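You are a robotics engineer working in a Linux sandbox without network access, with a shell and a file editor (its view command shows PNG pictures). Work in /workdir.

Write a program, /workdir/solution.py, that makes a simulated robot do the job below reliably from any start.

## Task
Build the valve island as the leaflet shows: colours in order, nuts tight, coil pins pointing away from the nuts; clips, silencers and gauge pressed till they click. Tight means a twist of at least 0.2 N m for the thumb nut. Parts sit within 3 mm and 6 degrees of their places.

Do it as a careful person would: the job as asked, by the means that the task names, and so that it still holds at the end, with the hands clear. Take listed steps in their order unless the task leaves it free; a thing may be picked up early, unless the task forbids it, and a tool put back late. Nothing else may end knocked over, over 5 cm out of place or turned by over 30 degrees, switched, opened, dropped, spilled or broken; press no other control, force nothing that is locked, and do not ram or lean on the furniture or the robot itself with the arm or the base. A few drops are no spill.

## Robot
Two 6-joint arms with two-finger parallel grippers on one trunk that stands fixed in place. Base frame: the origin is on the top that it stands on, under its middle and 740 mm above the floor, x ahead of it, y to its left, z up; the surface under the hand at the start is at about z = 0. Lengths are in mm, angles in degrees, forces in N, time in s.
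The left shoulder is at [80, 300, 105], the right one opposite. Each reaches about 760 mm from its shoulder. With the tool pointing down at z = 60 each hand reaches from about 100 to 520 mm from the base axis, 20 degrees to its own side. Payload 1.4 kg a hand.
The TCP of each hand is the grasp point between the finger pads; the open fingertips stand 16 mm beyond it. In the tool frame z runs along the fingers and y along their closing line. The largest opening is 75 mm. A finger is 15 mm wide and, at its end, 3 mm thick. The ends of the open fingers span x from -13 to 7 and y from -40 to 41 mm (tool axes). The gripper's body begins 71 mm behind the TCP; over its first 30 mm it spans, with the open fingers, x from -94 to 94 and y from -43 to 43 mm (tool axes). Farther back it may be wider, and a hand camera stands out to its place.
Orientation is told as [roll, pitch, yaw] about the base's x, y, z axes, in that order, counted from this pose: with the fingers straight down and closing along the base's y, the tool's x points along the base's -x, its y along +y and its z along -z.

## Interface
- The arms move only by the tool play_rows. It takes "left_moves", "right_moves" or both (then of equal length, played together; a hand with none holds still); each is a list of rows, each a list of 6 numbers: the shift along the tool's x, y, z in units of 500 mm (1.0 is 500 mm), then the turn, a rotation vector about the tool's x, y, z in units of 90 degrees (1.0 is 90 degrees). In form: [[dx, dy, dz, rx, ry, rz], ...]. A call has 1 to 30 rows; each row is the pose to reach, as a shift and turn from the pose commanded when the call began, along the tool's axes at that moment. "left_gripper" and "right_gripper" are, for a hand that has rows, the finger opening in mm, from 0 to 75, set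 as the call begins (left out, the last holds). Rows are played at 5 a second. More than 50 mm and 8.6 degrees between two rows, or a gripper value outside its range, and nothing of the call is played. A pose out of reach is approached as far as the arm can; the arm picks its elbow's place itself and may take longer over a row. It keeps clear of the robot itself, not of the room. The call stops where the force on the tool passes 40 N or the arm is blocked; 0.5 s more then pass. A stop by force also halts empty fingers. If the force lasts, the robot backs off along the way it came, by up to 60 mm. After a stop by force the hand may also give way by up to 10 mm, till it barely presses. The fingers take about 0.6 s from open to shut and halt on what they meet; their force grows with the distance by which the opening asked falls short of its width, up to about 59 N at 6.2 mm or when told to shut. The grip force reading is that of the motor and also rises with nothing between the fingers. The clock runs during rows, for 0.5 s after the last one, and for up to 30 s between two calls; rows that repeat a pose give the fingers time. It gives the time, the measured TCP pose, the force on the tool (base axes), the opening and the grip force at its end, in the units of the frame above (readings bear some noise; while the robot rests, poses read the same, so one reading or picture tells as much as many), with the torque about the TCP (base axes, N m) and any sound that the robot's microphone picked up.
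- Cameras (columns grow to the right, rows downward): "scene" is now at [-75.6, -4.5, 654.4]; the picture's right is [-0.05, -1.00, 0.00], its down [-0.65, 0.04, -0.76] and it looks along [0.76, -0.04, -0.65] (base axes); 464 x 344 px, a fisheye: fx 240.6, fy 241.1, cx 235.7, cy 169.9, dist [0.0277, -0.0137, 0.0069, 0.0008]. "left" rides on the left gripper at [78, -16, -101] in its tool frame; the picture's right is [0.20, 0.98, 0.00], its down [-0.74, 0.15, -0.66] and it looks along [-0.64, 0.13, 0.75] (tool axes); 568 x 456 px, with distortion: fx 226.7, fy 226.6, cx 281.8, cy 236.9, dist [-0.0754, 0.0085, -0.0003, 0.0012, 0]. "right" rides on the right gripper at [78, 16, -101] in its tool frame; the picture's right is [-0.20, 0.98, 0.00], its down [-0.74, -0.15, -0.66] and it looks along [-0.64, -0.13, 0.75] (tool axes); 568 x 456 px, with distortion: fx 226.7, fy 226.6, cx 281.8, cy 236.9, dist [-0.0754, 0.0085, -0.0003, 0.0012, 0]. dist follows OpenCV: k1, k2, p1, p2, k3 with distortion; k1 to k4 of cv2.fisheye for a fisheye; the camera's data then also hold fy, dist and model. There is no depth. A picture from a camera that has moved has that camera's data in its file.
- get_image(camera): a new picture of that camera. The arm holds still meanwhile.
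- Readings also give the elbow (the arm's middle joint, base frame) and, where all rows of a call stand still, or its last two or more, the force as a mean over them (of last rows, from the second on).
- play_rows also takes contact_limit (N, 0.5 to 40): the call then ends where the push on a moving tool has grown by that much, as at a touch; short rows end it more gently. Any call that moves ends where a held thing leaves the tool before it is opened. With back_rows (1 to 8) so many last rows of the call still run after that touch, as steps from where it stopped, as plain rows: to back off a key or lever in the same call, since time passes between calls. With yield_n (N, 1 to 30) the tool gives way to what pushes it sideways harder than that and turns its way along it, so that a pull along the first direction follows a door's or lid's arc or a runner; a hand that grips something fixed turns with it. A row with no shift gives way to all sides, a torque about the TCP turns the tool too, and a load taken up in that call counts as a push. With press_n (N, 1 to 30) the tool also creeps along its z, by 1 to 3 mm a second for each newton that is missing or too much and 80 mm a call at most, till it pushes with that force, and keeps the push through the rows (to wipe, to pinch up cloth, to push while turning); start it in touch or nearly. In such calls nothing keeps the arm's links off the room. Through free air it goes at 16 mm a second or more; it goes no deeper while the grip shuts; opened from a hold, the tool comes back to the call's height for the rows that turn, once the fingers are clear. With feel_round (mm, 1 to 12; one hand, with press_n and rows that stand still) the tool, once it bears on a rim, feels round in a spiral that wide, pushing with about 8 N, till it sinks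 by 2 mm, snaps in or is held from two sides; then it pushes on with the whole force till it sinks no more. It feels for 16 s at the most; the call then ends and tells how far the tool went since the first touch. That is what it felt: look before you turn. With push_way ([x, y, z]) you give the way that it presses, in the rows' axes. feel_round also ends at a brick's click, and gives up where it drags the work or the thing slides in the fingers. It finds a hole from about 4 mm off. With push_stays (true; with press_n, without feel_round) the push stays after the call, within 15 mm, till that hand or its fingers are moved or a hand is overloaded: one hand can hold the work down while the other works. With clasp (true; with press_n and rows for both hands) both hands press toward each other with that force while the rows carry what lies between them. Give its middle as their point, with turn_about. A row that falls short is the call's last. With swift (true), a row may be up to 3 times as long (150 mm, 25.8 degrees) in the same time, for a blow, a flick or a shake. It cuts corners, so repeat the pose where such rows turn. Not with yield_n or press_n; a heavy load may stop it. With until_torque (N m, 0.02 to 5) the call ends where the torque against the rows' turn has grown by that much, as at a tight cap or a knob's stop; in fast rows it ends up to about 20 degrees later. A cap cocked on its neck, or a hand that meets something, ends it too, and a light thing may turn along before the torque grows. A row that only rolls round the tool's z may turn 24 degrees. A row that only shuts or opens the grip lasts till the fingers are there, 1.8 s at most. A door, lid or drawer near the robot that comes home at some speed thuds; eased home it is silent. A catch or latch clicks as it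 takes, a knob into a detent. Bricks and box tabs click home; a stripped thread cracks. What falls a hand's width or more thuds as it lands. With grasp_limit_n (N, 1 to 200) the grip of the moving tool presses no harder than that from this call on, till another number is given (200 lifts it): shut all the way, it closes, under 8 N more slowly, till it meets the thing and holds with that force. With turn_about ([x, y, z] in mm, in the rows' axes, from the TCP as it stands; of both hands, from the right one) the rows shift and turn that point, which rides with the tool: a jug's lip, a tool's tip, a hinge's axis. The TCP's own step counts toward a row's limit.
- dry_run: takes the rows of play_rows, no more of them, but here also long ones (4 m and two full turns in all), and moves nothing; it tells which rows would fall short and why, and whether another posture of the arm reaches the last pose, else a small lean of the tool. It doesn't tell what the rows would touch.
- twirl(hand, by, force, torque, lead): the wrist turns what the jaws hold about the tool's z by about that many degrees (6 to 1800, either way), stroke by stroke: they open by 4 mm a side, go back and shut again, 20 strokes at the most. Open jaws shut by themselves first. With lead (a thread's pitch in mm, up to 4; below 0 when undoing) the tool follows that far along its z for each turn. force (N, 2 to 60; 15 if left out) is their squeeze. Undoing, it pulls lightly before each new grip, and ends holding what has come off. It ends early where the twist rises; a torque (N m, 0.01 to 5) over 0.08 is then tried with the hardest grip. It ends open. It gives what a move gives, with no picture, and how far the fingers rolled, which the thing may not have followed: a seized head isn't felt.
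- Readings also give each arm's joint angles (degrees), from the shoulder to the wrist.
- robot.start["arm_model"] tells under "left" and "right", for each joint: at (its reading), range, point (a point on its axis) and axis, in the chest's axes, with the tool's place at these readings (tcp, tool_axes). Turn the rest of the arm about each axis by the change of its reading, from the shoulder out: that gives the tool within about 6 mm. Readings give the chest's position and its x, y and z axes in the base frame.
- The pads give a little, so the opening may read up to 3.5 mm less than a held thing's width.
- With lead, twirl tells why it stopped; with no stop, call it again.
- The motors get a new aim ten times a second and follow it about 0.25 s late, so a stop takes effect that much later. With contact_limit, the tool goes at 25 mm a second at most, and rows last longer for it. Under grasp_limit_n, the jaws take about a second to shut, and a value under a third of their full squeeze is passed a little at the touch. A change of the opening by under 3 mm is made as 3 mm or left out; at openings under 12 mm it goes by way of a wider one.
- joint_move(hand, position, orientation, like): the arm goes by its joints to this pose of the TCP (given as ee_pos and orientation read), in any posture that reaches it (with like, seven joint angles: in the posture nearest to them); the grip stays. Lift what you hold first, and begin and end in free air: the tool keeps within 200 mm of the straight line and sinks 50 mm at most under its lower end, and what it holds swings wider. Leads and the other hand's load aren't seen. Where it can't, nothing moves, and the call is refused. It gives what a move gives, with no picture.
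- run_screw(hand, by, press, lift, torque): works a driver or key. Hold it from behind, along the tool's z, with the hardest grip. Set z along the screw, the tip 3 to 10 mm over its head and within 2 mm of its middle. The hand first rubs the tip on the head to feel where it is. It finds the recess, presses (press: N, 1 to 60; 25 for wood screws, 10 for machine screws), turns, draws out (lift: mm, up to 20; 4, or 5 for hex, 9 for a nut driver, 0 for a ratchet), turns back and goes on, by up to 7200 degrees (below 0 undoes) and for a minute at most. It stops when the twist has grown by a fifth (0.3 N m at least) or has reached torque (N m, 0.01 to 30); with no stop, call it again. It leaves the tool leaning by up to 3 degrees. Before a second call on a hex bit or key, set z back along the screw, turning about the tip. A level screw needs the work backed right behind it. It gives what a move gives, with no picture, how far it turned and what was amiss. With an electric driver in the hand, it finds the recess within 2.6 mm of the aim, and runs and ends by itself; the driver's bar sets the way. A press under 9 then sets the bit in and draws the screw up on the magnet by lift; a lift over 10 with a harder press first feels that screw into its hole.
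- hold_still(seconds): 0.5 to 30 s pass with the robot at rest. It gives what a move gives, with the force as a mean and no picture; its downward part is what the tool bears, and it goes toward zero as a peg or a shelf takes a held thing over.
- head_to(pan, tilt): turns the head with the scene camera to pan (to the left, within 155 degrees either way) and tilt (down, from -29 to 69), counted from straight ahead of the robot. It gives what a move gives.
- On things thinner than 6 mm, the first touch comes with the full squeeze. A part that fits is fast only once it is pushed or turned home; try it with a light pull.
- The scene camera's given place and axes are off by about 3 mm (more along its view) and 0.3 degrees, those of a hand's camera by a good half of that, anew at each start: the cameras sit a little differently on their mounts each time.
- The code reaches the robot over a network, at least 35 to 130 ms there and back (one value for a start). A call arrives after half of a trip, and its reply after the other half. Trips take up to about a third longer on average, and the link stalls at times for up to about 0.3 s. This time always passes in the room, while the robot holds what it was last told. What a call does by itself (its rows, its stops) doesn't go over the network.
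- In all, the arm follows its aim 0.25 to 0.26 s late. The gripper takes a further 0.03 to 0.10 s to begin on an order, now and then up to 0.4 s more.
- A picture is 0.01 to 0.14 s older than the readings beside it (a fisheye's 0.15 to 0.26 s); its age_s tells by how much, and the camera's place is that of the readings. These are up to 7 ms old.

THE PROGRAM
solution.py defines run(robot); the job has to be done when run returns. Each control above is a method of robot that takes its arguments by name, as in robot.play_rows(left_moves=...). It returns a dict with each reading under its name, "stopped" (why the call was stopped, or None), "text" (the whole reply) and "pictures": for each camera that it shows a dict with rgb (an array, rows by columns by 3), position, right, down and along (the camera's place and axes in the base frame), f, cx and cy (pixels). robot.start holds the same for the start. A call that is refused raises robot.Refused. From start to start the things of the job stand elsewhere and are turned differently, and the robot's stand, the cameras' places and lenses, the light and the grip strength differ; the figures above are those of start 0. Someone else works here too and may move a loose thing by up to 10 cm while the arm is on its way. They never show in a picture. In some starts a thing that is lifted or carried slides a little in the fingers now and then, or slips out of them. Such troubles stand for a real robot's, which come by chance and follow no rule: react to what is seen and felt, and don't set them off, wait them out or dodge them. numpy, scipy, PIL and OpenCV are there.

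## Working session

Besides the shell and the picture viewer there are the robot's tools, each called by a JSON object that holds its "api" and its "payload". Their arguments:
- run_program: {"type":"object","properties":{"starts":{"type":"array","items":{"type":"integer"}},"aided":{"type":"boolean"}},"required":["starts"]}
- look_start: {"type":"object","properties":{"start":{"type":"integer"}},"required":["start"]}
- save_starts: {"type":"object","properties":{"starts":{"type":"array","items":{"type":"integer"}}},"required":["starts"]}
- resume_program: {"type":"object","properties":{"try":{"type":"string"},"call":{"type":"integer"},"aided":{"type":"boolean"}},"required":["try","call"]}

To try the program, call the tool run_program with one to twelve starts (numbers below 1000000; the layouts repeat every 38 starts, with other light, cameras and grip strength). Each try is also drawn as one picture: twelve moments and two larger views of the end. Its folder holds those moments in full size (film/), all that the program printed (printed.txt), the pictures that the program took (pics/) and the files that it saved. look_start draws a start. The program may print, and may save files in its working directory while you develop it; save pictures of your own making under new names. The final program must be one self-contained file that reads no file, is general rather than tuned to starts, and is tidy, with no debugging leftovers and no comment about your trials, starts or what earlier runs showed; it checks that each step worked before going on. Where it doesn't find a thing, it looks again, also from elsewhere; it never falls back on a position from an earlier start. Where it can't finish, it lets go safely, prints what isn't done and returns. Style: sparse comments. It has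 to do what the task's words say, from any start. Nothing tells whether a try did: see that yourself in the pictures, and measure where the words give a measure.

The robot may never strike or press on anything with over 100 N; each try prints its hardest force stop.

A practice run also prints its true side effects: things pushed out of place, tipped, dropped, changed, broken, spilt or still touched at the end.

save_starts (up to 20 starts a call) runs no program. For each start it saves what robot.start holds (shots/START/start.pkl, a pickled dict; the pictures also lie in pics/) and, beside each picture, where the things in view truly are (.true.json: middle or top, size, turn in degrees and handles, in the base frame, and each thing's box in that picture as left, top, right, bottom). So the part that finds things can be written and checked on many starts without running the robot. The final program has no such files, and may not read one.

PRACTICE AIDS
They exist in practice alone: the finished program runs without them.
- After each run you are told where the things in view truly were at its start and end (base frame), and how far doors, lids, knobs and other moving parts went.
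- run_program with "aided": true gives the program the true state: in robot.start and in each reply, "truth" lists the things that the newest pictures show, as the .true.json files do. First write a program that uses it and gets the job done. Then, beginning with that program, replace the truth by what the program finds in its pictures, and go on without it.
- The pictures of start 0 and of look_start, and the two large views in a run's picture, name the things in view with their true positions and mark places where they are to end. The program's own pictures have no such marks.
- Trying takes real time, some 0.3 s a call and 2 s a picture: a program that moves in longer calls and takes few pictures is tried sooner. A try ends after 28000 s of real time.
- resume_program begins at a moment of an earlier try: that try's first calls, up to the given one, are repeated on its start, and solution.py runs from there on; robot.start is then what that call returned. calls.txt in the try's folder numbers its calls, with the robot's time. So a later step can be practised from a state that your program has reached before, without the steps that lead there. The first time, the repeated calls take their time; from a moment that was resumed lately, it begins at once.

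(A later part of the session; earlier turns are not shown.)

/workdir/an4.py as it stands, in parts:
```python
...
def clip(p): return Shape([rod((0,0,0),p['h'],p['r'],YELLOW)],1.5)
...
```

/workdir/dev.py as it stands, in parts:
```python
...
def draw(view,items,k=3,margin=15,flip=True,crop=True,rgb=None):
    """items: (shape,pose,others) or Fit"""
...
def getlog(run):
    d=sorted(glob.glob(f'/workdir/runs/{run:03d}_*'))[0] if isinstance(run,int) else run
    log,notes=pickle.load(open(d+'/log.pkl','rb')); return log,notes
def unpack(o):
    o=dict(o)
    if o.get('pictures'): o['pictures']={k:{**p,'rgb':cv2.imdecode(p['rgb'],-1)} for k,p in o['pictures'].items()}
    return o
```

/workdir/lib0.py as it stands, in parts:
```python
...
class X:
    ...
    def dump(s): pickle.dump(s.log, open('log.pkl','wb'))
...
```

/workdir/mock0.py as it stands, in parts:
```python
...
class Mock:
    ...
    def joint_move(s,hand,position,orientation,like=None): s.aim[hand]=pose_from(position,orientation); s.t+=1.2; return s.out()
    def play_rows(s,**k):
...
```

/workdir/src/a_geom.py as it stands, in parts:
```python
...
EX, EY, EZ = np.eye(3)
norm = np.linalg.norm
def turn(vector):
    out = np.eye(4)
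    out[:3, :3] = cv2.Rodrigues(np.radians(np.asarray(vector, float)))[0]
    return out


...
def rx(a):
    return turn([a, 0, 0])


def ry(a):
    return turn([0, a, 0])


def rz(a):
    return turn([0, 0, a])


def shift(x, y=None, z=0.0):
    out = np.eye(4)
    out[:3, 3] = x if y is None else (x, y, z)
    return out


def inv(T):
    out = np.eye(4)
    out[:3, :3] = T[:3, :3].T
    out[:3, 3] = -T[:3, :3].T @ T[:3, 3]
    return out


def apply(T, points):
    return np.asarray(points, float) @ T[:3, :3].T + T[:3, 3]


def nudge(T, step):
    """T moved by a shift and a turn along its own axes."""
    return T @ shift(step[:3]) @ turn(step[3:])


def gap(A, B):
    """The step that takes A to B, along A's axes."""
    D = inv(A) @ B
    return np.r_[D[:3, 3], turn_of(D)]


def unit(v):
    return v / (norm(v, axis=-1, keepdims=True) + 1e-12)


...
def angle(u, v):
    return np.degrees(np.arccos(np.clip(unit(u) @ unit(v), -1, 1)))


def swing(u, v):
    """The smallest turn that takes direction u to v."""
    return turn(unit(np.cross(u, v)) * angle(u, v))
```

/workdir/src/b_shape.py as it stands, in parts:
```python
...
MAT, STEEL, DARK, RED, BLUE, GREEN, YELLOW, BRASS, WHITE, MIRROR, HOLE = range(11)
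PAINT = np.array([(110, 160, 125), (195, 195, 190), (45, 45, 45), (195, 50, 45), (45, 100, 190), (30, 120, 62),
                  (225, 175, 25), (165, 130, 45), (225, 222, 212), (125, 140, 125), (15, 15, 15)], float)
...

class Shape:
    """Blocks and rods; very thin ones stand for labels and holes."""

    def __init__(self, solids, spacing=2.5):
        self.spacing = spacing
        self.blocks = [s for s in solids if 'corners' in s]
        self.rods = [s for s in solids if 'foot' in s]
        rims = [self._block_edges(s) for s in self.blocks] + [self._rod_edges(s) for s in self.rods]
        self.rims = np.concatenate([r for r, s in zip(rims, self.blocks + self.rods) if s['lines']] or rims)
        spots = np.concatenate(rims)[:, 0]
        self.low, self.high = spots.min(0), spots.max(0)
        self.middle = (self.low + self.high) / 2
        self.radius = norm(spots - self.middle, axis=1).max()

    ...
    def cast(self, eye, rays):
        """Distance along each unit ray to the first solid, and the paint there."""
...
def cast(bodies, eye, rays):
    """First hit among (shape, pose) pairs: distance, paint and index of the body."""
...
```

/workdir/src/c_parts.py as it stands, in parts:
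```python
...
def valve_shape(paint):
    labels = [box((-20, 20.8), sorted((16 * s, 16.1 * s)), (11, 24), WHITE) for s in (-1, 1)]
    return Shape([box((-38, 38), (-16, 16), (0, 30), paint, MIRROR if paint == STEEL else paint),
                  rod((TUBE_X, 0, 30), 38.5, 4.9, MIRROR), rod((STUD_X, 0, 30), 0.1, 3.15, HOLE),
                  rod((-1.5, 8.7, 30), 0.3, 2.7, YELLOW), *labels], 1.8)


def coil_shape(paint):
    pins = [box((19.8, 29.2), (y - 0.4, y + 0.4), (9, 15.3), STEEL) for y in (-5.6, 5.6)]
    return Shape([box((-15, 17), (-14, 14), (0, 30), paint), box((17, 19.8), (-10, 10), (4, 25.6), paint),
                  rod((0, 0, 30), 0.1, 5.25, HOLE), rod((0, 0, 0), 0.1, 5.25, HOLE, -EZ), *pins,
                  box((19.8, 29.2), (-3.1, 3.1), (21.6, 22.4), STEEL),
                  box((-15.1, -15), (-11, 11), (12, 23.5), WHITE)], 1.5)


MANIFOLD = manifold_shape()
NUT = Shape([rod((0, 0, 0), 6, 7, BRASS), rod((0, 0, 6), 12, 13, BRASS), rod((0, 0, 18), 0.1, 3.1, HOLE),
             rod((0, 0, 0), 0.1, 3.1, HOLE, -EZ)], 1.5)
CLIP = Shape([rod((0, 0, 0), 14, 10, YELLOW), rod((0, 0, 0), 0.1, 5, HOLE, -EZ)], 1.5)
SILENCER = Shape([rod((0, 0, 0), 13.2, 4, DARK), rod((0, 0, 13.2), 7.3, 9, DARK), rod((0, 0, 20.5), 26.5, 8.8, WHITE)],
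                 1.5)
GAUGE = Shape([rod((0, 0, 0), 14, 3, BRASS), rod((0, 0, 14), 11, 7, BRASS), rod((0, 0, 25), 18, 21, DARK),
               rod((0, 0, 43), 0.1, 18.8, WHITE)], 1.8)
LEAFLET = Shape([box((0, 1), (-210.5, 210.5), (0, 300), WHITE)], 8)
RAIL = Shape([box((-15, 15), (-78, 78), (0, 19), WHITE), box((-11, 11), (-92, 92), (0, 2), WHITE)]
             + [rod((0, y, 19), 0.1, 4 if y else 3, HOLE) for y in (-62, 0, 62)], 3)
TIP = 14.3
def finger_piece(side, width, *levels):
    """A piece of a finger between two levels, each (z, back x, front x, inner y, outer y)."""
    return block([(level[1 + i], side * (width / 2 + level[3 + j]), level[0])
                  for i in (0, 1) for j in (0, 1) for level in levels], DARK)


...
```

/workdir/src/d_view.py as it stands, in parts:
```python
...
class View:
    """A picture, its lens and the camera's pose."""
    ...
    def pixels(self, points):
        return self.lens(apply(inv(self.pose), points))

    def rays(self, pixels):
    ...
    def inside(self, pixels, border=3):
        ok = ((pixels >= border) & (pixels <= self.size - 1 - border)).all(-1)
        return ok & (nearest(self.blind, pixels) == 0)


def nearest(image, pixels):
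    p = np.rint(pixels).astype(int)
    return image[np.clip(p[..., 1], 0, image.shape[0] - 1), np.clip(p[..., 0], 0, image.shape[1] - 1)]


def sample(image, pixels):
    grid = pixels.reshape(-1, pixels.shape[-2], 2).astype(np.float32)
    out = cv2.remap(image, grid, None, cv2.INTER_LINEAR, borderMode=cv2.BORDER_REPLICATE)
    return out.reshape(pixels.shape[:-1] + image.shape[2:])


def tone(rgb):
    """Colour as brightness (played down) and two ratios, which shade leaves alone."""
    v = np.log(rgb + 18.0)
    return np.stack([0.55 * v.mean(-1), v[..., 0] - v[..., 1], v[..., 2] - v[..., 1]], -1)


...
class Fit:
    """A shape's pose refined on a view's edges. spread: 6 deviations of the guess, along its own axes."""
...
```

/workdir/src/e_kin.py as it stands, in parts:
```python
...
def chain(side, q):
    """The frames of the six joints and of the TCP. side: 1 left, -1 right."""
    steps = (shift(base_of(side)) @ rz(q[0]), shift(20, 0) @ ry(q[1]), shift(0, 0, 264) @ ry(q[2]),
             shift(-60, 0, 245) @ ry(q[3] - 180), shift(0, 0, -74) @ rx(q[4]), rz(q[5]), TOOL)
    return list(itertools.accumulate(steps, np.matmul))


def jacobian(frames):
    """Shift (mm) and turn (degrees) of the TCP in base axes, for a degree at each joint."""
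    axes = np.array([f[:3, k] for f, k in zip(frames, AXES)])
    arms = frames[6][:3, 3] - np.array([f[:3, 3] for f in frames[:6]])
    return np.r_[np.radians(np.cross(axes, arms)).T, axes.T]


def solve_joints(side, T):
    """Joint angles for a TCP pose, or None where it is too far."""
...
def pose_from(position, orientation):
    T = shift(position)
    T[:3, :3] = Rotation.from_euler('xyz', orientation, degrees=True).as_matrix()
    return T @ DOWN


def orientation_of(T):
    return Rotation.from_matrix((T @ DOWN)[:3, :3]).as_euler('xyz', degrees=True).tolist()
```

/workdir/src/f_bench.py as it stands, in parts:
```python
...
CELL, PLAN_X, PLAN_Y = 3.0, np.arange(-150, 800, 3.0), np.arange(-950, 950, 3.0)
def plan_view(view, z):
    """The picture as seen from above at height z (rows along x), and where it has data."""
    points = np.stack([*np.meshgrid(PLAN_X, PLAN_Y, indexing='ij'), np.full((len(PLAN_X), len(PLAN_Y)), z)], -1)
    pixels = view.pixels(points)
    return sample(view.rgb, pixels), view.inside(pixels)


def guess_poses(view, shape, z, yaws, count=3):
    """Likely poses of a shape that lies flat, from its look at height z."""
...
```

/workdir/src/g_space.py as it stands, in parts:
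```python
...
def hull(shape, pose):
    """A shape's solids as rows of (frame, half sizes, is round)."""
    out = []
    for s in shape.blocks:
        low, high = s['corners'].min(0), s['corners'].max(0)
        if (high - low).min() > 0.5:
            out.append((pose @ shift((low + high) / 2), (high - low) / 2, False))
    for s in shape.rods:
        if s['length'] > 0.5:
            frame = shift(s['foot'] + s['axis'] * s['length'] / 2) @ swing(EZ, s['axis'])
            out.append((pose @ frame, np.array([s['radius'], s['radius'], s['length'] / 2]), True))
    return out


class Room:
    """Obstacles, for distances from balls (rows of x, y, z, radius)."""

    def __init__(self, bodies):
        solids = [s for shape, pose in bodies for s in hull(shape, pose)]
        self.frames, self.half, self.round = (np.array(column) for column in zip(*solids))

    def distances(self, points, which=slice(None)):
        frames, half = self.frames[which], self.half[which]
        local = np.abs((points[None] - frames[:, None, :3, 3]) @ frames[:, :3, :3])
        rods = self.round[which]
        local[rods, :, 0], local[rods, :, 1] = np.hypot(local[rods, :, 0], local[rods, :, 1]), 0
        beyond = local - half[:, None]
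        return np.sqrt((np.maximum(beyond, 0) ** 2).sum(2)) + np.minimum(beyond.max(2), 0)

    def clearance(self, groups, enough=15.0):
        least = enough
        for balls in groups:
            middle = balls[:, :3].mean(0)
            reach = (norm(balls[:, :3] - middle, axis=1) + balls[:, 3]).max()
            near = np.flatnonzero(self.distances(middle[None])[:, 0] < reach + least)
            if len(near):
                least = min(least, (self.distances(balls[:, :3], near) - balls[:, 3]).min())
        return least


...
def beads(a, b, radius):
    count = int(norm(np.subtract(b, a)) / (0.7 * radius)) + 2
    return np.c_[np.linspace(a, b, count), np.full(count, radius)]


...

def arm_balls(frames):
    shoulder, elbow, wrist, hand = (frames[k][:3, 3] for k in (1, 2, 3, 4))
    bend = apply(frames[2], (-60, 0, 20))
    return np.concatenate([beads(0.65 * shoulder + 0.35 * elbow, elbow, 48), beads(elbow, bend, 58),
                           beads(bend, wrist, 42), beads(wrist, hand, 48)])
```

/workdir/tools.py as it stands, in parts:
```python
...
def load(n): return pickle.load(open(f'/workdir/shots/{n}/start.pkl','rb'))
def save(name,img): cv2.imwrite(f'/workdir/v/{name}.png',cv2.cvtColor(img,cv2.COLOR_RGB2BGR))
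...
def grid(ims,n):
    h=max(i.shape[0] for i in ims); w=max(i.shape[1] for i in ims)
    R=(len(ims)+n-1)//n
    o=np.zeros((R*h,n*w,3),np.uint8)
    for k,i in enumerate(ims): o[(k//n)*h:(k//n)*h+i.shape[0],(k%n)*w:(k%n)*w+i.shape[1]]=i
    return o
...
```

```bash
cd /workdir; cat >> src/f_bench.py <<'E'


def mat_colour(view):
    """The mat's colour: the commonest green in the picture."""
    tones = tone(view.rgb[view.blind == 0])
    green = (tones[:, 1] < -0.12) & (tones[:, 2] < -0.03) & (tones[:, 0] > 2.2)
    return np.median(view.rgb[view.blind == 0][green], 0) if green.sum() > 500 else PAINT[MAT]


def find_mat(views):
    """The mat's bounds along x and y."""
    mat, seen = 0, 0
    for view in views:
        plan, known = plan_view(view, 0.0)
        mat = mat + known * (norm((tone(plan) - tone(mat_colour(view)))[..., 1:], axis=2) < 0.13)
    mat = cv2.morphologyEx((mat > 0).astype(np.uint8), cv2.MORPH_OPEN, np.ones((5, 5)))
    rows, columns = (np.flatnonzero(mat.sum(k) > 40) for k in (1, 0))
    return np.array([PLAN_X[rows[[0, -1]]], PLAN_Y[columns[[0, -1]]]])


def find_leaflet(view, manifold):
    fits = [Fit(view, LEAFLET, manifold @ shift(x, y, 4) @ ry(30), [25, 25, 25, 3, 0.5, 3], reaches=(6, 4, 3, 2))
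            for x in (150, 175, 200) for y in (-30, 0, 30)]
    return max(fits, key=lambda fit: fit.score)


def find_rail(view):
    fits = [Fit(view, RAIL, pose, [12, 12, 1, 0.1, 0.1, 5], reaches=(3, 2, 1.5))
            for pose in guess_poses(view, RAIL, 19.0, range(-10, 11, 5))]
    return max(fits, key=lambda fit: fit.score)
E
python - <<'E'
from dev import *
Ms=pickle.load(open('man38.pkl','rb')); ims=[]
for n in range(38):
    v=View(load(n)['pictures']['scene']); M=Ms[n]; b=find_mat([v]); l=find_leaflet(v,M); r=find_rail(v)
    g=gap(M,l.pose@ry(-30)); h=gap(M,r.pose)
    print(n,(b-M[:2,3:]).round().ravel(),'L%.2f'%l.score,g.round(),'R%.2f'%r.score,h[[0,1,5]].round())
    if n<12: ims.append(draw(v,[l,r],1,crop=False))
save('a',grid(ims,4))
E
```

```text
0 [-431.  388. -598.  593.] L0.94 [157.  -2.   5.  -0.   0.  -1.] R0.76 [ 115. -281.   -0.]
1 [-430.  383. -594.  594.] L0.98 [179. -33.   0.   0.   0.  -1.] R0.85 [ 114. -279.    0.]
2 [-427.  389. -596.  592.] L0.84 [174.  -6.   4.  -0.  -0.  -2.] R0.85 [ 116. -278.    0.]
3 [-432.  384. -600.  597.] L0.97 [182.  -0.   5.  -0.   0.  -0.] R0.88 [ 115. -281.    0.]
4 [-430.  389. -597.  594.] L0.81 [180.  -0.   7.  -0.  -0.  -0.] R0.82 [ 116. -280.    0.]
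5 [-433.  389. -602.  601.] L0.98 [179.   0.   9.  -0.   0.  -0.] R0.87 [ 117. -283.    0.]
6 [-431.  388. -593.  601.] L0.97 [182.   0.   5.   0.   0.  -0.] R0.87 [ 115. -279.   -1.]
7 [-431.  385. -596.  598.] L0.96 [181.  -0.   5.   0.   0.   0.] R0.82 [ 116. -280.   -0.]
8 [-427.  386. -593.  592.] L0.98 [163.   2.   4.   0.   0.   0.] R0.82 [ 115. -279.   -0.]
9 [-428.  388. -590.  598.] L0.95 [181.   1.   6.   1.   0.   0.] R0.79 [ 115. -279.    0.]
10 [-432.  390. -602.  595.] L0.90 [178.  29.   7.  -0.   0.  -0.] R0.83 [ 117. -281.   -0.]
11 [-429.  381. -592.  590.] L0.99 [185.  -2.  -0.   0.   0.   0.] R0.59 [ 114. -254.    0.]
12 [-431.  391. -599.  598.] L0.97 [180.   0.   7.  -0.  -0.   0.] R0.68 [ 118. -281.   -1.]
13 [-434.  397. -603.  603.] L0.99 [179.   1.  10.   0.  -0.   0.] R0.81 [ 119. -283.   -0.]
14 [-429.  387. -600.  591.] L0.97 [179. -53.   5.  -0.   0.   1.] R0.85 [ 116. -280.    0.]
15 [-432.  393. -602.  601.] L0.96 [177.   2.  10.   0.   0.   0.] R0.78 [ 119. -283.    1.]
16 [-430.  395. -597.  591.] L0.81 [164.  58.   7.  -0.   0.  -2.] R0.85 [ 117. -281.    0.]
17 [-431.  394. -601.  602.] L0.95 [179.  -0.  10.  -0.   0.  -0.] R0.86 [ 118. -281.    0.]
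18 [-432.  396. -603.  603.] L0.92 [177.   2.  12.   0.  -0.   0.] R0.83 [ 119. -284.   -0.]
19 [-432.  393. -598.  602.] L0.52 [174. -23.  10.   0.   0.   1.] R0.83 [ 118. -281.   -0.]
20 [-430.  392. -602.  595.] L0.85 [171. -18.   8.  -0.   0.  -1.] R0.81 [ 117. -281.    0.]
21 [-429.  387. -595.  596.] L0.86 [185.  -1.   4.   0.   0.  -0.] R0.67 [ 113. -279.   -1.]
22 [-434.  391. -602.  601.] L0.87 [178. -25.   9.  -0.   0.   0.] R0.88 [ 118. -281.   -0.]
23 [-434.  394. -603.  600.] L0.98 [168. -16.  10.   0.   0.   0.] R0.56 [ 119. -263.    0.]
24 [-431.  391. -595.  599.] L0.95 [173. -51.   9.   0.   0.   1.] R0.45 [ 186. -178.    4.]
25 [-433.  389. -597.  600.] L0.90 [180.   0.   8.   1.   0.   1.] R0.82 [ 117. -281.    1.]
26 [-432.  384. -599.  595.] L0.78 [173. -21.   6.  -0.  -0.  -1.] R0.31 [-41. 298.  -5.]
27 [-434.  394. -601.  602.] L0.97 [170. -26.  10.   0.  -0.   0.] R0.84 [ 118. -282.   -0.]
28 [-432.  390. -601.  599.] L0.97 [164.   1.   8.   0.   0.   1.] R0.81 [ 116. -282.   -0.]
29 [-434.  403. -606.  600.] L0.98 [178.   1.  12.   0.   0.   0.] R0.81 [ 119. -284.    0.]
30 [-431.  394. -592.  602.] L0.99 [182.   1.   5.   1.   0.   0.] R0.81 [ 116. -279.   -0.]
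31 [-429.  387. -590.  595.] L0.97 [167.   1.   4.   1.  -0.  -3.] R0.87 [ 116. -279.    0.]
32 [-432.  384. -596.  595.] L0.75 [168.  -4.   3.   1.   0.  -1.] R0.23 [-189.  263.   -3.]
33 [-431.  394. -600.  597.] L0.98 [174.  -5.   8.   0.   0.   0.] R0.62 [ 118. -262.   -0.]
34 [-432.  393. -603.  600.] L0.97 [179.  -0.   9.   0.   0.   0.] R0.88 [ 117. -283.   -0.]
35 [-429.  384. -596.  598.] L0.96 [183.  -0.   5.   0.   0.   0.] R0.83 [ 115. -279.    0.]
36 [-432.  393. -596.  601.] L0.98 [172.  17.   9.   1.   0.   2.] R0.84 [ 117. -279.   -0.]
37 [-432.  387. -594.  597.] L0.87 [171.   8.   6.   0.   0.   1.] R0.64 [ 117. -281.   -0.]
```

View /workdir/v/a.png

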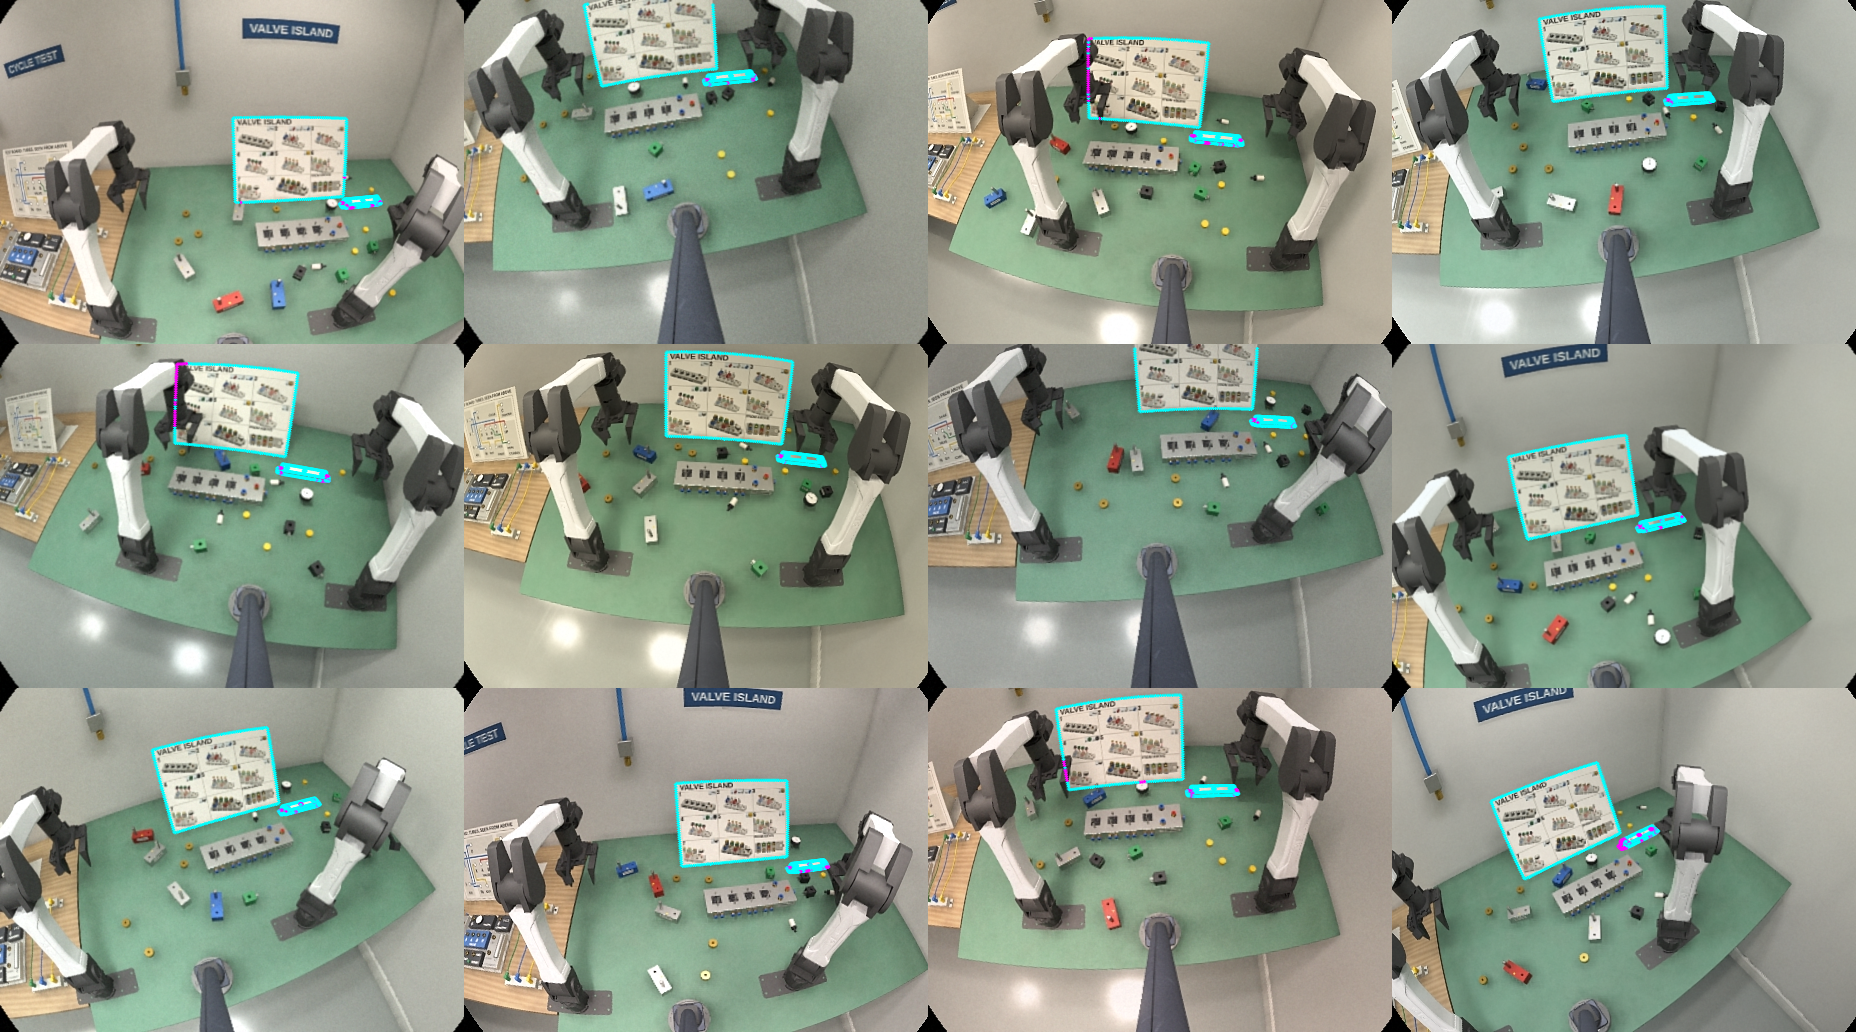

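```bash
cd /workdir; python - <<'E'
from dev import *
Ms=pickle.load(open('man38.pkl','rb')); ims=[]
for n in range(38):
    v=View(load(n)['pictures']['scene']); l=find_leaflet(v,Ms[n])
    Y,Z=np.meshgrid(np.arange(60,-210,-.9),np.arange(85,5,-.9)); P=apply(l.pose,np.stack([0*Y,Y,Z],-1))
    im=sample(v.rgb,v.pixels(P)); im=im/np.percentile(im.reshape(-1,3),85,axis=0)*235; g=im.mean(2,keepdims=True)
    im=np.clip(g+(im-g)*1.8,0,255).astype(np.uint8); cv2.putText(im,str(n),(2,12),0,.45,(255,0,0)); ims.append(im)
save('a',grid(ims,5))
E
```

```text
(no output)
```

View /workdir/v/a.png

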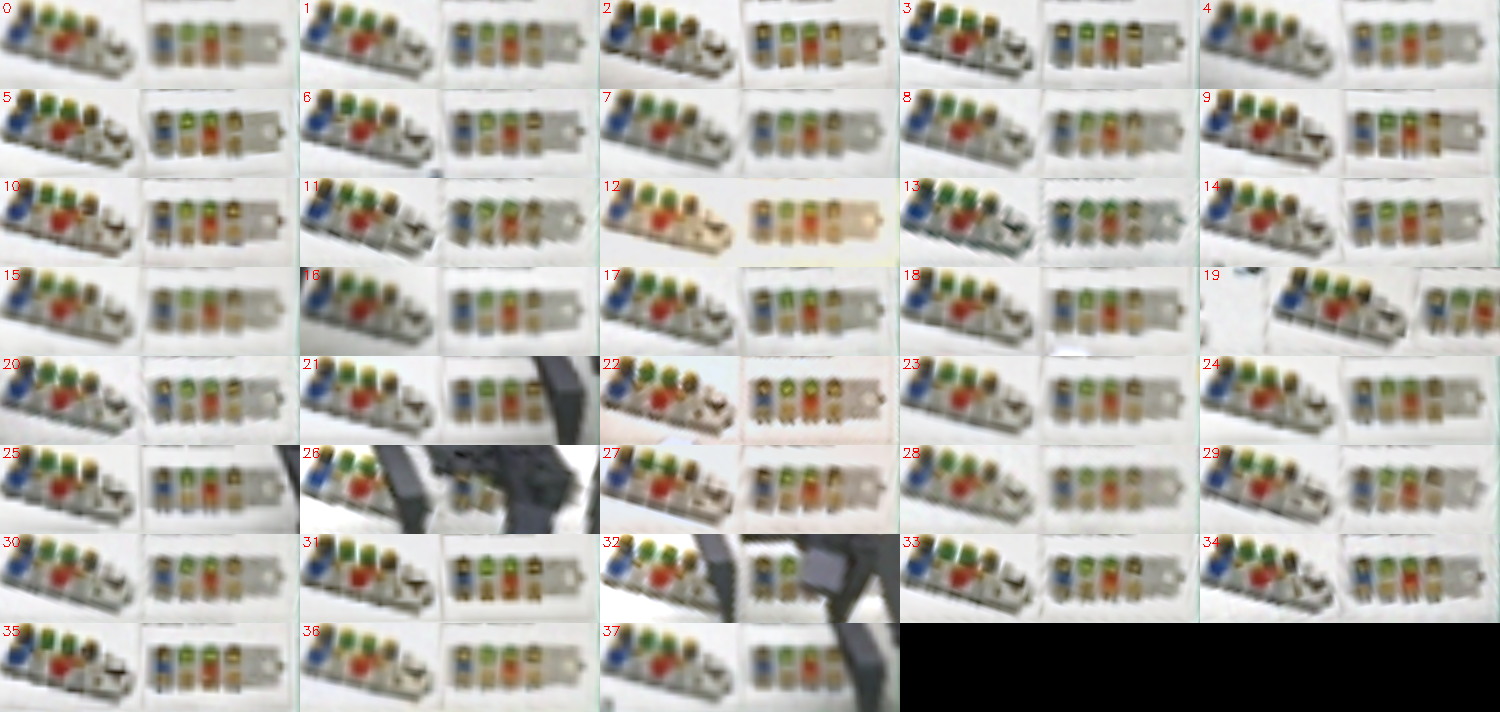

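```bash
cd /workdir; python - <<'E'
s=open('src/f_bench.py').read()
s=s.replace("for x in (150, 175, 200) for y in (-30, 0, 30)]","for x in (150, 180) for y in range(-120, 121, 30)]")
s=s.replace("    mat, seen = 0, 0\n","    mat = 0\n")
open('src/f_bench.py','w').write(s)
s=open('src/b_shape.py').read()
s=s.replace("        self.spacing = spacing\n","        self.solids, self.spacing = solids, spacing\n")
s=s.replace('''class Shape:''','''def placed(T, s):
    if 'corners' in s:
        return dict(s, corners=apply(T, s['corners']))
    return dict(s, foot=apply(T, s['foot']), axis=T[:3, :3] @ s['axis'])


class Shape:''')
open('src/b_shape.py','w').write(s)
s=open('src/g_space.py').read()
s=s.replace('''    def __init__(self, bodies):
        solids = [s for shape, pose in bodies for s in hull(shape, pose)]
''','''    def __init__(self, solids):
''')
s=s.replace('''class Room:''','''def slab(x, y, z, T=np.eye(4)):
    spans = np.array([x, y, z], float)
    return T @ shift(spans.mean(1)), np.ptp(spans, axis=1) / 2, False


def post(a, b, radius):
    a, b = np.array([a, b], float)
    return shift((a + b) / 2) @ swing(EZ, b - a), np.array([radius, radius, norm(b - a) / 2]), True


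class Room:''')
s=s.replace('''            frame = shift(s['foot'] + s['axis'] * s['length'] / 2) @ swing(EZ, s['axis'])
            out.append((pose @ frame, np.array([s['radius'], s['radius'], s['length'] / 2]), True))
''','''            out.append(post(*apply(pose, [s['foot'], s['foot'] + s['axis'] * s['length']]), s['radius']))
''')
s=s.replace('''            out.append((pose @ shift((low + high) / 2), (high - low) / 2, False))
''','''            out.append(slab(*zip(low, high), pose))
''')
s=s[:s.index('def arm_balls')]+'''def arm_balls(frames):
    elbow, wrist, hand = (frames[k][:3, 3] for k in (2, 3, 4))
    bend = apply(frames[2], (-60, 0, 20))
    return np.concatenate([beads(elbow, bend, 56), beads(bend, wrist, 42), beads(wrist, hand, 46),
                           beads(apply(frames[3], (35, 0, -30)), apply(frames[4], (45, 0, 0)), 38)])


def arm_solids(frames):
    return [post(frames[1][:3, 3], apply(frames[1], (0, 0, 320)), 55),
            post(*apply(frames[2], [(-45, 0, -50), (-60, 0, 290)]), 58),
            slab((-135, 110), (-65, 65), (-270, 15), frames[6])]
'''
open('src/g_space.py','w').write(s)
s=open('src/a_geom.py').read()
s=s.replace('''    return turn(unit(np.cross(u, v)) * angle(u, v))''','''    axis = np.cross(u, v)
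    return turn(unit(axis if norm(axis) > 1e-9 else np.cross(u, (0.3, 0.5, 0.7))) * angle(u, v))''')
open('src/a_geom.py','w').write(s)
E
cat >> src/c_parts.py <<'E'


@functools.lru_cache(maxsize=64)
def finger_screen(width):
    """All that the fingers may hide."""
    levels = [(-72, -94, 7.5, 0, 27), (-54.5, -78, 7, 0, 26), (-12.3, -29.5, 6.6, 0, 8), (TIP + 0.3, -6.9, 6.6, 0, 3.2)]
    return Shape([finger_piece(side, width, *pair) for side in (-1, 1) for pair in zip(levels, levels[1:])], 20)
E
cat > src/h_arm.py <<'E'


# ---------------------------------------------------------------- what the readings miss

OFFSET, SAG, SLACK, MOUNT = np.split(np.arange(21), [6, 9, 15])
SCENE, PLACE = 42 + np.arange(6), 48 + np.arange(3)
SLACK_SPREAD = np.array([0.16, 0.09, 0.09, 0.13, 0.16, 0.16])


class Errors:
    """A Kalman filter: each arm's joint offsets, sag, slack and camera mount, the scene camera, the manifold."""

    def __init__(self):
        arm = np.r_[0.7, 0.7, 1.2, 2.0, 2.0, 2.0, 0.04, 0.08, 0.2, SLACK_SPREAD, 1.3, 1.3, 3.0, 0.2, 0.2, 0.2]
        self.x = np.zeros(51)
        self.P = np.diag(np.r_[arm, arm, 2.5, 2.5, 5, 0.3, 0.3, 0.3, 15, 15, 1.5] ** 2)

    def loosen(self, which, kept):
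        """Slack changes as the joints move."""
        self.x[which] *= kept
        self.P[which] *= kept[:, None]
        self.P[:, which] *= kept
        self.P[which, which] += (1 - kept ** 2) * SLACK_SPREAD ** 2

    def expect(self, seen, which, spread):
        """How a pose seen(x) in a camera changes with the state, and its covariance."""
        H, base = np.zeros((6, len(self.x))), seen(self.x)
        for k in which:
            H[:, k] = gap(base, seen(self.x + 0.01 * (np.arange(len(self.x)) == k))) * 100
        spread = np.asarray(spread, float)
        return H, H @ self.P @ H.T + (np.diag(spread ** 2) if spread.ndim == 1 else spread)

    def learn(self, H, before, step, after):
        gain = self.P @ H.T @ np.linalg.inv(before)
        self.x = self.x + gain @ step
        self.P = self.P - gain @ (before - after) @ gain.T


def weight_torques(frames):
    """What the arm's weight puts on shoulder, elbow and wrist, in N m."""
    out = np.array([f[:3, 3] @ frames[0][:3, 0] for f in frames]) / 100
    centres = np.array([(out[1] + out[2]) / 2, (out[2] + out[3]) / 2, 0.8 * out[4] + 0.2 * out[6]])
    masses = np.array([1.5, 1.0, 1.4])
    return np.array([masses[k:] @ (centres[k:] - out[k + 1]) for k in range(3)])


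# ---------------------------------------------------------------- the arms

FRICTION = np.array([0.5, 1.27, 1.25, 1.42, 1.2, 1.0])
DROOP = np.array([0.0, 0.21, 0.1, 0.12, 0.0, 0.0])
STIFFNESS = np.radians([80, 80, 80, 10, 10, 10])
QUIET_SHAKE = np.array([1, 1, -1, 1, -1, -1])
ROW_UNITS = np.array([500, 500, 500, 90, 90, 90])


class Stopped(Exception):
    """A move ended early."""


class Arm:
    """Poses and joint angles here are the estimated true ones, except for `reading` and what is commanded."""

    def __init__(self, robot, name, errors):
        self.robot, self.name, self.errors = robot, name, errors
        self.side, self.first = (1, 0) if name == 'left' else (-1, 21)
        self.reading, self.aim, self.trim = None, None, np.zeros(6)
        self.read(robot.start)
        self.opening = self.width
        self.mount = inv(chain(self.side, self.reading)[6]) @ View(robot.start['pictures'][name]).pose
        self.part, self.in_hand = None, None

    def read(self, reply):
        self.note(pose_from(reply[self.name + '_ee_pos'], reply[self.name + '_orientation']))
        self.width, self.reply = float(reply[self.name + '_width']), reply
        self.force = np.array(reply[self.name + '_force'], float)
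        self.torque = np.array(reply[self.name + '_wrist_torque'], float)

    def note(self, T):
        q = solve_joints(self.side, T)
        if self.reading is not None:
            self.errors.loosen(self.first + SLACK, np.exp(-np.abs(q - self.reading).max() / np.full(6, 8.0)))
        self.reading = q

    def fault(self, q, x=None):
        x = (self.errors.x if x is None else x)[self.first:]
        sag = (x[SAG] + (0.06, 0.13, 0.15)) * weight_torques(chain(self.side, q))
        return x[OFFSET] + x[SLACK] + np.r_[0, sag, 0, 0]

    @property
    def q(self):
        return self.reading + self.fault(self.reading)

    @property
    def tcp(self):
        return chain(self.side, self.q)[6]

    def camera(self, x):
        tcp = chain(self.side, self.reading + self.fault(self.reading, x))[6]
        return nudge(tcp @ self.mount, x[self.first + MOUNT])

    def picture(self):
        view = View(self.robot.get_image(camera=self.name)['pictures'][self.name])
        self.note(view.pose @ inv(self.mount))
        view.blind[322:] = 1
        view.camera, view.states, view.arm = self.camera, self.first + np.arange(21), self
        view.pose = self.camera(self.errors.x)
        return view

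    def command(self, q):
        return q - self.fault(q - self.fault(q)) - DROOP + self.trim

    def jump(self, q):
        """Goes by the joints, which also tells where the command stands."""
        self.trim = np.zeros(6)
        T = chain(self.side, self.command(q))[6]
        reply = self.robot.joint_move(hand=self.name, position=T[:3, 3].tolist(), orientation=orientation_of(T))
        self.aim = None if reply['stopped'] else T
        self.read(reply)

    def play(self, commands, grip=None, **options):
        """Plays joint commands, five a second."""
        poses = [chain(self.side, self.reading)[6] if self.aim is None else self.aim]
        known = self.aim is not None
        for q in commands:
            step = gap(poses[-1], chain(self.side, q)[6])
            count = int(max(norm(step[:3]) / 49, norm(step[3:]) / 8.4)) + 1
            poses += [nudge(poses[-1], step * k / count) for k in range(1, count + 1)]
        if grip is not None:
            self.opening = options[self.name + '_gripper'] = float(np.clip(grip, 0, 75))
        for k in range(0, len(poses) - 1, 30):
            rows = [(gap(poses[k], T) / ROW_UNITS).tolist() for T in poses[k + 1:k + 31]]
            reply = self.robot.play_rows(**{self.name + '_moves': rows}, **options)
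            self.read(reply)
            if reply['stopped'] or any('out of reach' in key for key in reply):
                self.aim = None
                raise Stopped(reply['stopped'] or 'out of reach')
        self.aim = poses[-1] if known else None

    def line(self, T, q=None):
        """Joint angles along a straight line to T."""
        A = self.tcp if q is None else chain(self.side, q)[6]
        step = gap(A, T)
        count = int(max(norm(step[:3]) / 10, norm(step[3:]) / 4)) + 1
        return [solve_joints(self.side, nudge(A, step * k / count)) for k in range(count + 1)]

    def paced(self, path, speed):
        """A path as rows that start and stop gently."""
        poses = [chain(self.side, q)[6] for q in path]
        steps = np.array([gap(a, b) for a, b in zip(poses, poses[1:])])
        way = np.r_[0, np.cumsum(np.maximum(norm(steps[:, :3], axis=1) / 44, norm(steps[:, 3:], axis=1) / 7.5) + 1e-6)]
        count = int(way[-1] / speed + 2.3)
        pace = np.minimum(np.minimum(np.arange(count) + 0.6, count - 0.65 - np.arange(count)) / 1.4, 1)
        at = np.cumsum(pace) / pace.sum() * way[-1]
        return list(np.array([np.interp(at, way, column) for column in np.array(path).T]).T)

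    def led(self, rows):
        """Commands that run ahead of each joint by its friction."""
        out, lead, last = [], np.zeros(6), self.q
        for q in rows:
            lead = np.clip(lead + (q - last) * 8, -1, 1)
            out.append(self.command(q) + lead * FRICTION)
            last = q
        return out

    def shaken(self, q, sizes=(1.5, 1.25, 1.0, 0.75)):
        """A dying shake of the joints, which frees them and hardly moves the TCP."""
        centre = self.command(q)
        return [centre + (-1) ** k * size * FRICTION * QUIET_SHAKE for k, size in enumerate(sizes) for _ in 'ab'] + [centre]

    def follow(self, *paths, speed=1.0, grip=None, settle=False):
        rows = [q for path in paths for q in self.paced(path, speed)]
        self.play(self.led(rows) + (self.shaken(rows[-1]) if settle else []), grip)
        if settle:
            self.trim = np.clip(self.trim + 0.7 * (rows[-1] - self.q), -1.5, 1.5)

    def settle(self, T, within, tries=3):
        q = solve_joints(self.side, T)
        for _ in range(tries):
            off = gap(self.tcp, T)
            if norm(off[:3]) < within and norm(off[3:]) < 1.2:
                break
            self.play(self.shaken(q))
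            self.trim = np.clip(self.trim + 0.7 * (q - self.q), -1.5, 1.5)

    def give(self, q, force, torque=(0, 0, 0), point=(0, 0, 0)):
        """How far to command beyond q for a push (base axes) at a point of the tool."""
        frames = chain(self.side, q)
        torque = np.array(torque) + np.cross(frames[6][:3, :3] @ point, force) / 1000
        return jacobian(frames).T @ np.r_[np.degrees(force) / 1000, torque] / STIFFNESS

    def grip(self, width, rows=3):
        self.play([self.command(self.q)] * rows, width)
E
```

```text
(no output)
```

```bash
cd /workdir; cat > tr.py <<'E'
from dev import *
SH={'blue pilot valve':valve_shape(BLUE),'red pilot valve':valve_shape(RED),'silver pilot valve':valve_shape(STEEL),'black valve coil':coil_shape(DARK),'green valve coil':coil_shape(GREEN),'thumb nut':NUT,'coil clip':CLIP,'plug-in silencer':SILENCER,'pressure gauge':GAUGE}
def tpose(t):
    c=t['centre']; n=t['name']
    if 'silencer' in n: return shift(c)@rz(t['yaw'])@rx(91)@shift(0,0,-23.5)
    return shift(c[0],c[1])@rz(t['yaw'])@shift(-7 if 'valve coil' in n else 0,0)
def truth(n):
    out={}
    for f in glob.glob(f'/workdir/shots/{n%38}/pics/*.true.json'):
        for t in json.load(open(f))['things']:
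            if t['name'] in SH and (t['tilt']<5 or 'silencer' in t['name']): out[tuple(t['centre'])]=(t['name'],tpose(t))
    return list(out.values())
def handviews():
    data=pickle.load(open('/workdir/cal.pkl','rb'))
    for d,rows in data.items():
        log,notes=getlog('/workdir/'+d); n=int(d.split('start')[1]); cal=[x for x in notes if x[1]=='cal']
        for r,x in zip(rows,cal):
            if r['score']<.8: continue
            v=View(unpack(log[x[0]-1][2])['pictures'][r['h']]); v.blind[322:]=1
            M=r['M'].copy(); M[2,3]=0; v.pose=M@r['camM']; v.M=M; v.tcp=v.pose@inv(r['mount']); v.hand=[(finger_screen(75.),v.tcp)]; v.n=n; v.h=r['h']
            yield v
E
cat > an13.py <<'E'
from tr import *
S={}
def collect(v,n,tag,others,maxd):
    mat=mat_colour(v); rgb=v.rgb*(PAINT[MAT]/mat); T=tone(rgb)
    S.setdefault((tag,'matrgb'),[]).append(mat[None])
    for name,P in truth(n):
        if norm(P[:3,3]-v.pose[:3,3])>maxd: continue
        f=Fit(v,SH[name],P,[6,6,1,.3,.3,2],others,reaches=(6,4,3,2) if tag=='h' else (3,2,1.5))
        if f.score<.55 or f.count<25: continue
        px=v.pixels(apply(f.pose,SH[name].rims[:,0])); a=px.min(0).astype(int)-6; b=px.max(0).astype(int)+8
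        g=np.stack(np.meshgrid(np.arange(a[0],b[0]),np.arange(a[1],b[1])),-1); ok=v.inside(g)
        d,p,i=cast([(SH[name],f.pose),*others],v.pose[:3,3],v.rays(g.reshape(-1,2))); p=p.reshape(ok.shape).astype(np.uint8); ok&=(i<1).reshape(ok.shape)
        for k in np.unique(p):
            m=cv2.erode((p==k).astype(np.uint8),np.ones((3,3) if tag=='h' else (2,2)))>0
            t=nearest(T,g[m&ok])
            if len(t): S.setdefault((tag,k),[]).append(t[np.random.default_rng(0).choice(len(t),min(60,len(t)))])
for n in range(38): collect(View(load(n)['pictures']['scene']),n,'s',[],2000)
for k,v in enumerate(handviews()):
    if k%2==0: collect(v,v.n,'h',v.hand+[(MANIFOLD,v.M)],380)
names='MAT STEEL DARK RED BLUE GREEN YELLOW BRASS WHITE MIRROR HOLE'.split()
for tag in 'sh':
    print(tag,np.percentile(np.concatenate(S[tag,'matrgb']),[0,50,100],axis=0).round().ravel())
    for k in range(11):
        if (tag,k) in S: t=np.concatenate(S[tag,k]); print(' ',names[k].ljust(7),len(t),*[np.percentile(t[:,c],[5,25,50,75,95]) for c in range(3)])
pickle.dump(S,open('col.pkl','wb'))
cols=[(120,200,140),(130,130,130),(0,0,0),(220,0,0),(0,0,220),(0,120,0),(240,210,0),(160,100,0),(255,150,255)]
ims=[]
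for tag in 'sh':
  for a,b,ra,rb in ((1,2,(-1.5,1.5),(-2,1.2)),(1,0,(-1.5,1.5),(1.7,3.3)),(2,0,(-2,1.2),(1.7,3.3))):
    im=np.full((450,560,3),255,np.uint8)
    for k in (8,1,2,3,4,5,6,7,0):
        t=np.concatenate(S[tag,k])[::3 if k else 10]; x=np.clip((t[:,a]-ra[0])/(ra[1]-ra[0])*560,0,558).astype(int); y=np.clip(449-(t[:,b]-rb[0])/(rb[1]-rb[0])*450,0,448).astype(int); im[y,x]=cols[k]; im[y+1,x]=cols[k]
    im[:,-1]=0; im[-1]=0; ims.append(im)
save('a',grid(ims,3))
E
python an13.py
```

```text
s [ 95. 129. 105. 116. 150. 123. 160. 198. 168.]
  MAT     31860 [2.55 2.67 2.72 2.77 2.86] [-0.36 -0.34 -0.33 -0.31 -0.11] [-0.25 -0.23 -0.22 -0.21 -0.12]
  STEEL   4185 [2.73 2.82 2.9  3.03 3.08] [-0.16 -0.12 -0.11 -0.09 -0.08] [-0.16 -0.13 -0.11 -0.09 -0.05]
  DARK    4181 [1.99 2.17 2.31 2.44 2.59] [-0.34 -0.25 -0.16 -0.11 -0.08] [-0.25 -0.18 -0.13 -0.09 -0.06]
  RED     1980 [2.21 2.45 2.58 2.69 2.78] [0.05 0.44 0.6  0.68 0.76] [-0.29 -0.22 -0.18 -0.16 -0.14]
  BLUE    2220 [2.24 2.45 2.6  2.69 2.8 ] [-0.59 -0.5  -0.46 -0.42 -0.34] [-0.    0.23  0.31  0.35  0.39]
  GREEN   3497 [2.25 2.39 2.54 2.66 2.75] [-0.81 -0.71 -0.66 -0.59 -0.47] [-0.52 -0.46 -0.43 -0.39 -0.32]
  YELLOW  2604 [2.46 2.6  2.76 2.85 2.92] [-0.14 -0.07 -0.02  0.02  0.06] [-1.2  -1.   -0.86 -0.72 -0.54]
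  BRASS   4971 [2.4  2.53 2.65 2.76 2.97] [-0.23 -0.11 -0.02  0.03  0.06] [-0.73 -0.62 -0.58 -0.51 -0.35]
  WHITE   1759 [2.5  2.62 2.72 2.97 3.08] [-0.27 -0.19 -0.15 -0.1  -0.01] [-0.22 -0.17 -0.14 -0.11 -0.02]
  MIRROR  4879 [2.43 2.53 2.59 2.64 2.86] [-0.38 -0.31 -0.27 -0.16  0.4 ] [-0.24 -0.22 -0.2  -0.15  0.19]
  HOLE    335 [1.86 2.07 2.23 2.38 2.64] [-1.32 -0.96 -0.09 -0.04  0.13] [-0.89 -0.62 -0.19 -0.06  0.01]
h [ 90. 124. 104. 116. 154. 130. 155. 205. 175.]
  MAT     19080 [2.53 2.66 2.72 2.78 2.84] [-0.35 -0.34 -0.32 -0.31 -0.17] [-0.24 -0.23 -0.22 -0.21 -0.16]
  STEEL   4577 [2.28 2.65 2.87 2.95 3.04] [-0.32 -0.13 -0.1  -0.09 -0.07] [-0.25 -0.14 -0.12 -0.1  -0.08]
  DARK    4894 [1.93 2.1  2.28 2.39 2.49] [-0.3  -0.21 -0.13 -0.08 -0.06] [-0.21 -0.15 -0.1  -0.07 -0.05]
  RED     1380 [2.21 2.38 2.63 2.71 2.77] [0.27 0.53 0.63 0.69 0.76] [-0.24 -0.21 -0.17 -0.16 -0.14]
  BLUE    840 [2.16 2.35 2.64 2.71 2.82] [-0.6  -0.52 -0.49 -0.46 -0.42] [0.14 0.27 0.33 0.36 0.38]
  GREEN   3300 [2.21 2.38 2.57 2.69 2.78] [-0.85 -0.77 -0.73 -0.66 -0.48] [-0.52 -0.48 -0.46 -0.43 -0.34]
  YELLOW  2891 [2.42 2.61 2.8  2.88 2.96] [-0.11 -0.05  0.01  0.06  0.09] [-1.45 -1.22 -1.   -0.76 -0.54]
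  BRASS   3840 [2.35 2.45 2.67 2.75 3.  ] [-0.16 -0.11 -0.01  0.06  0.08] [-0.82 -0.72 -0.68 -0.6  -0.31]
  WHITE   6527 [2.46 2.63 2.73 2.92 3.06] [-0.19 -0.16 -0.13 -0.09 -0.07] [-0.19 -0.17 -0.15 -0.13 -0.09]
  MIRROR  3911 [2.38 2.51 2.58 2.65 2.9 ] [-0.34 -0.3  -0.27 -0.11  0.4 ] [-0.24 -0.22 -0.21 -0.15  0.05]
  HOLE    3818 [1.69 1.82 1.95 2.12 2.25] [-1.07 -0.86 -0.27  0.01  0.97] [-0.9  -0.58 -0.41 -0.05  0.48]
```

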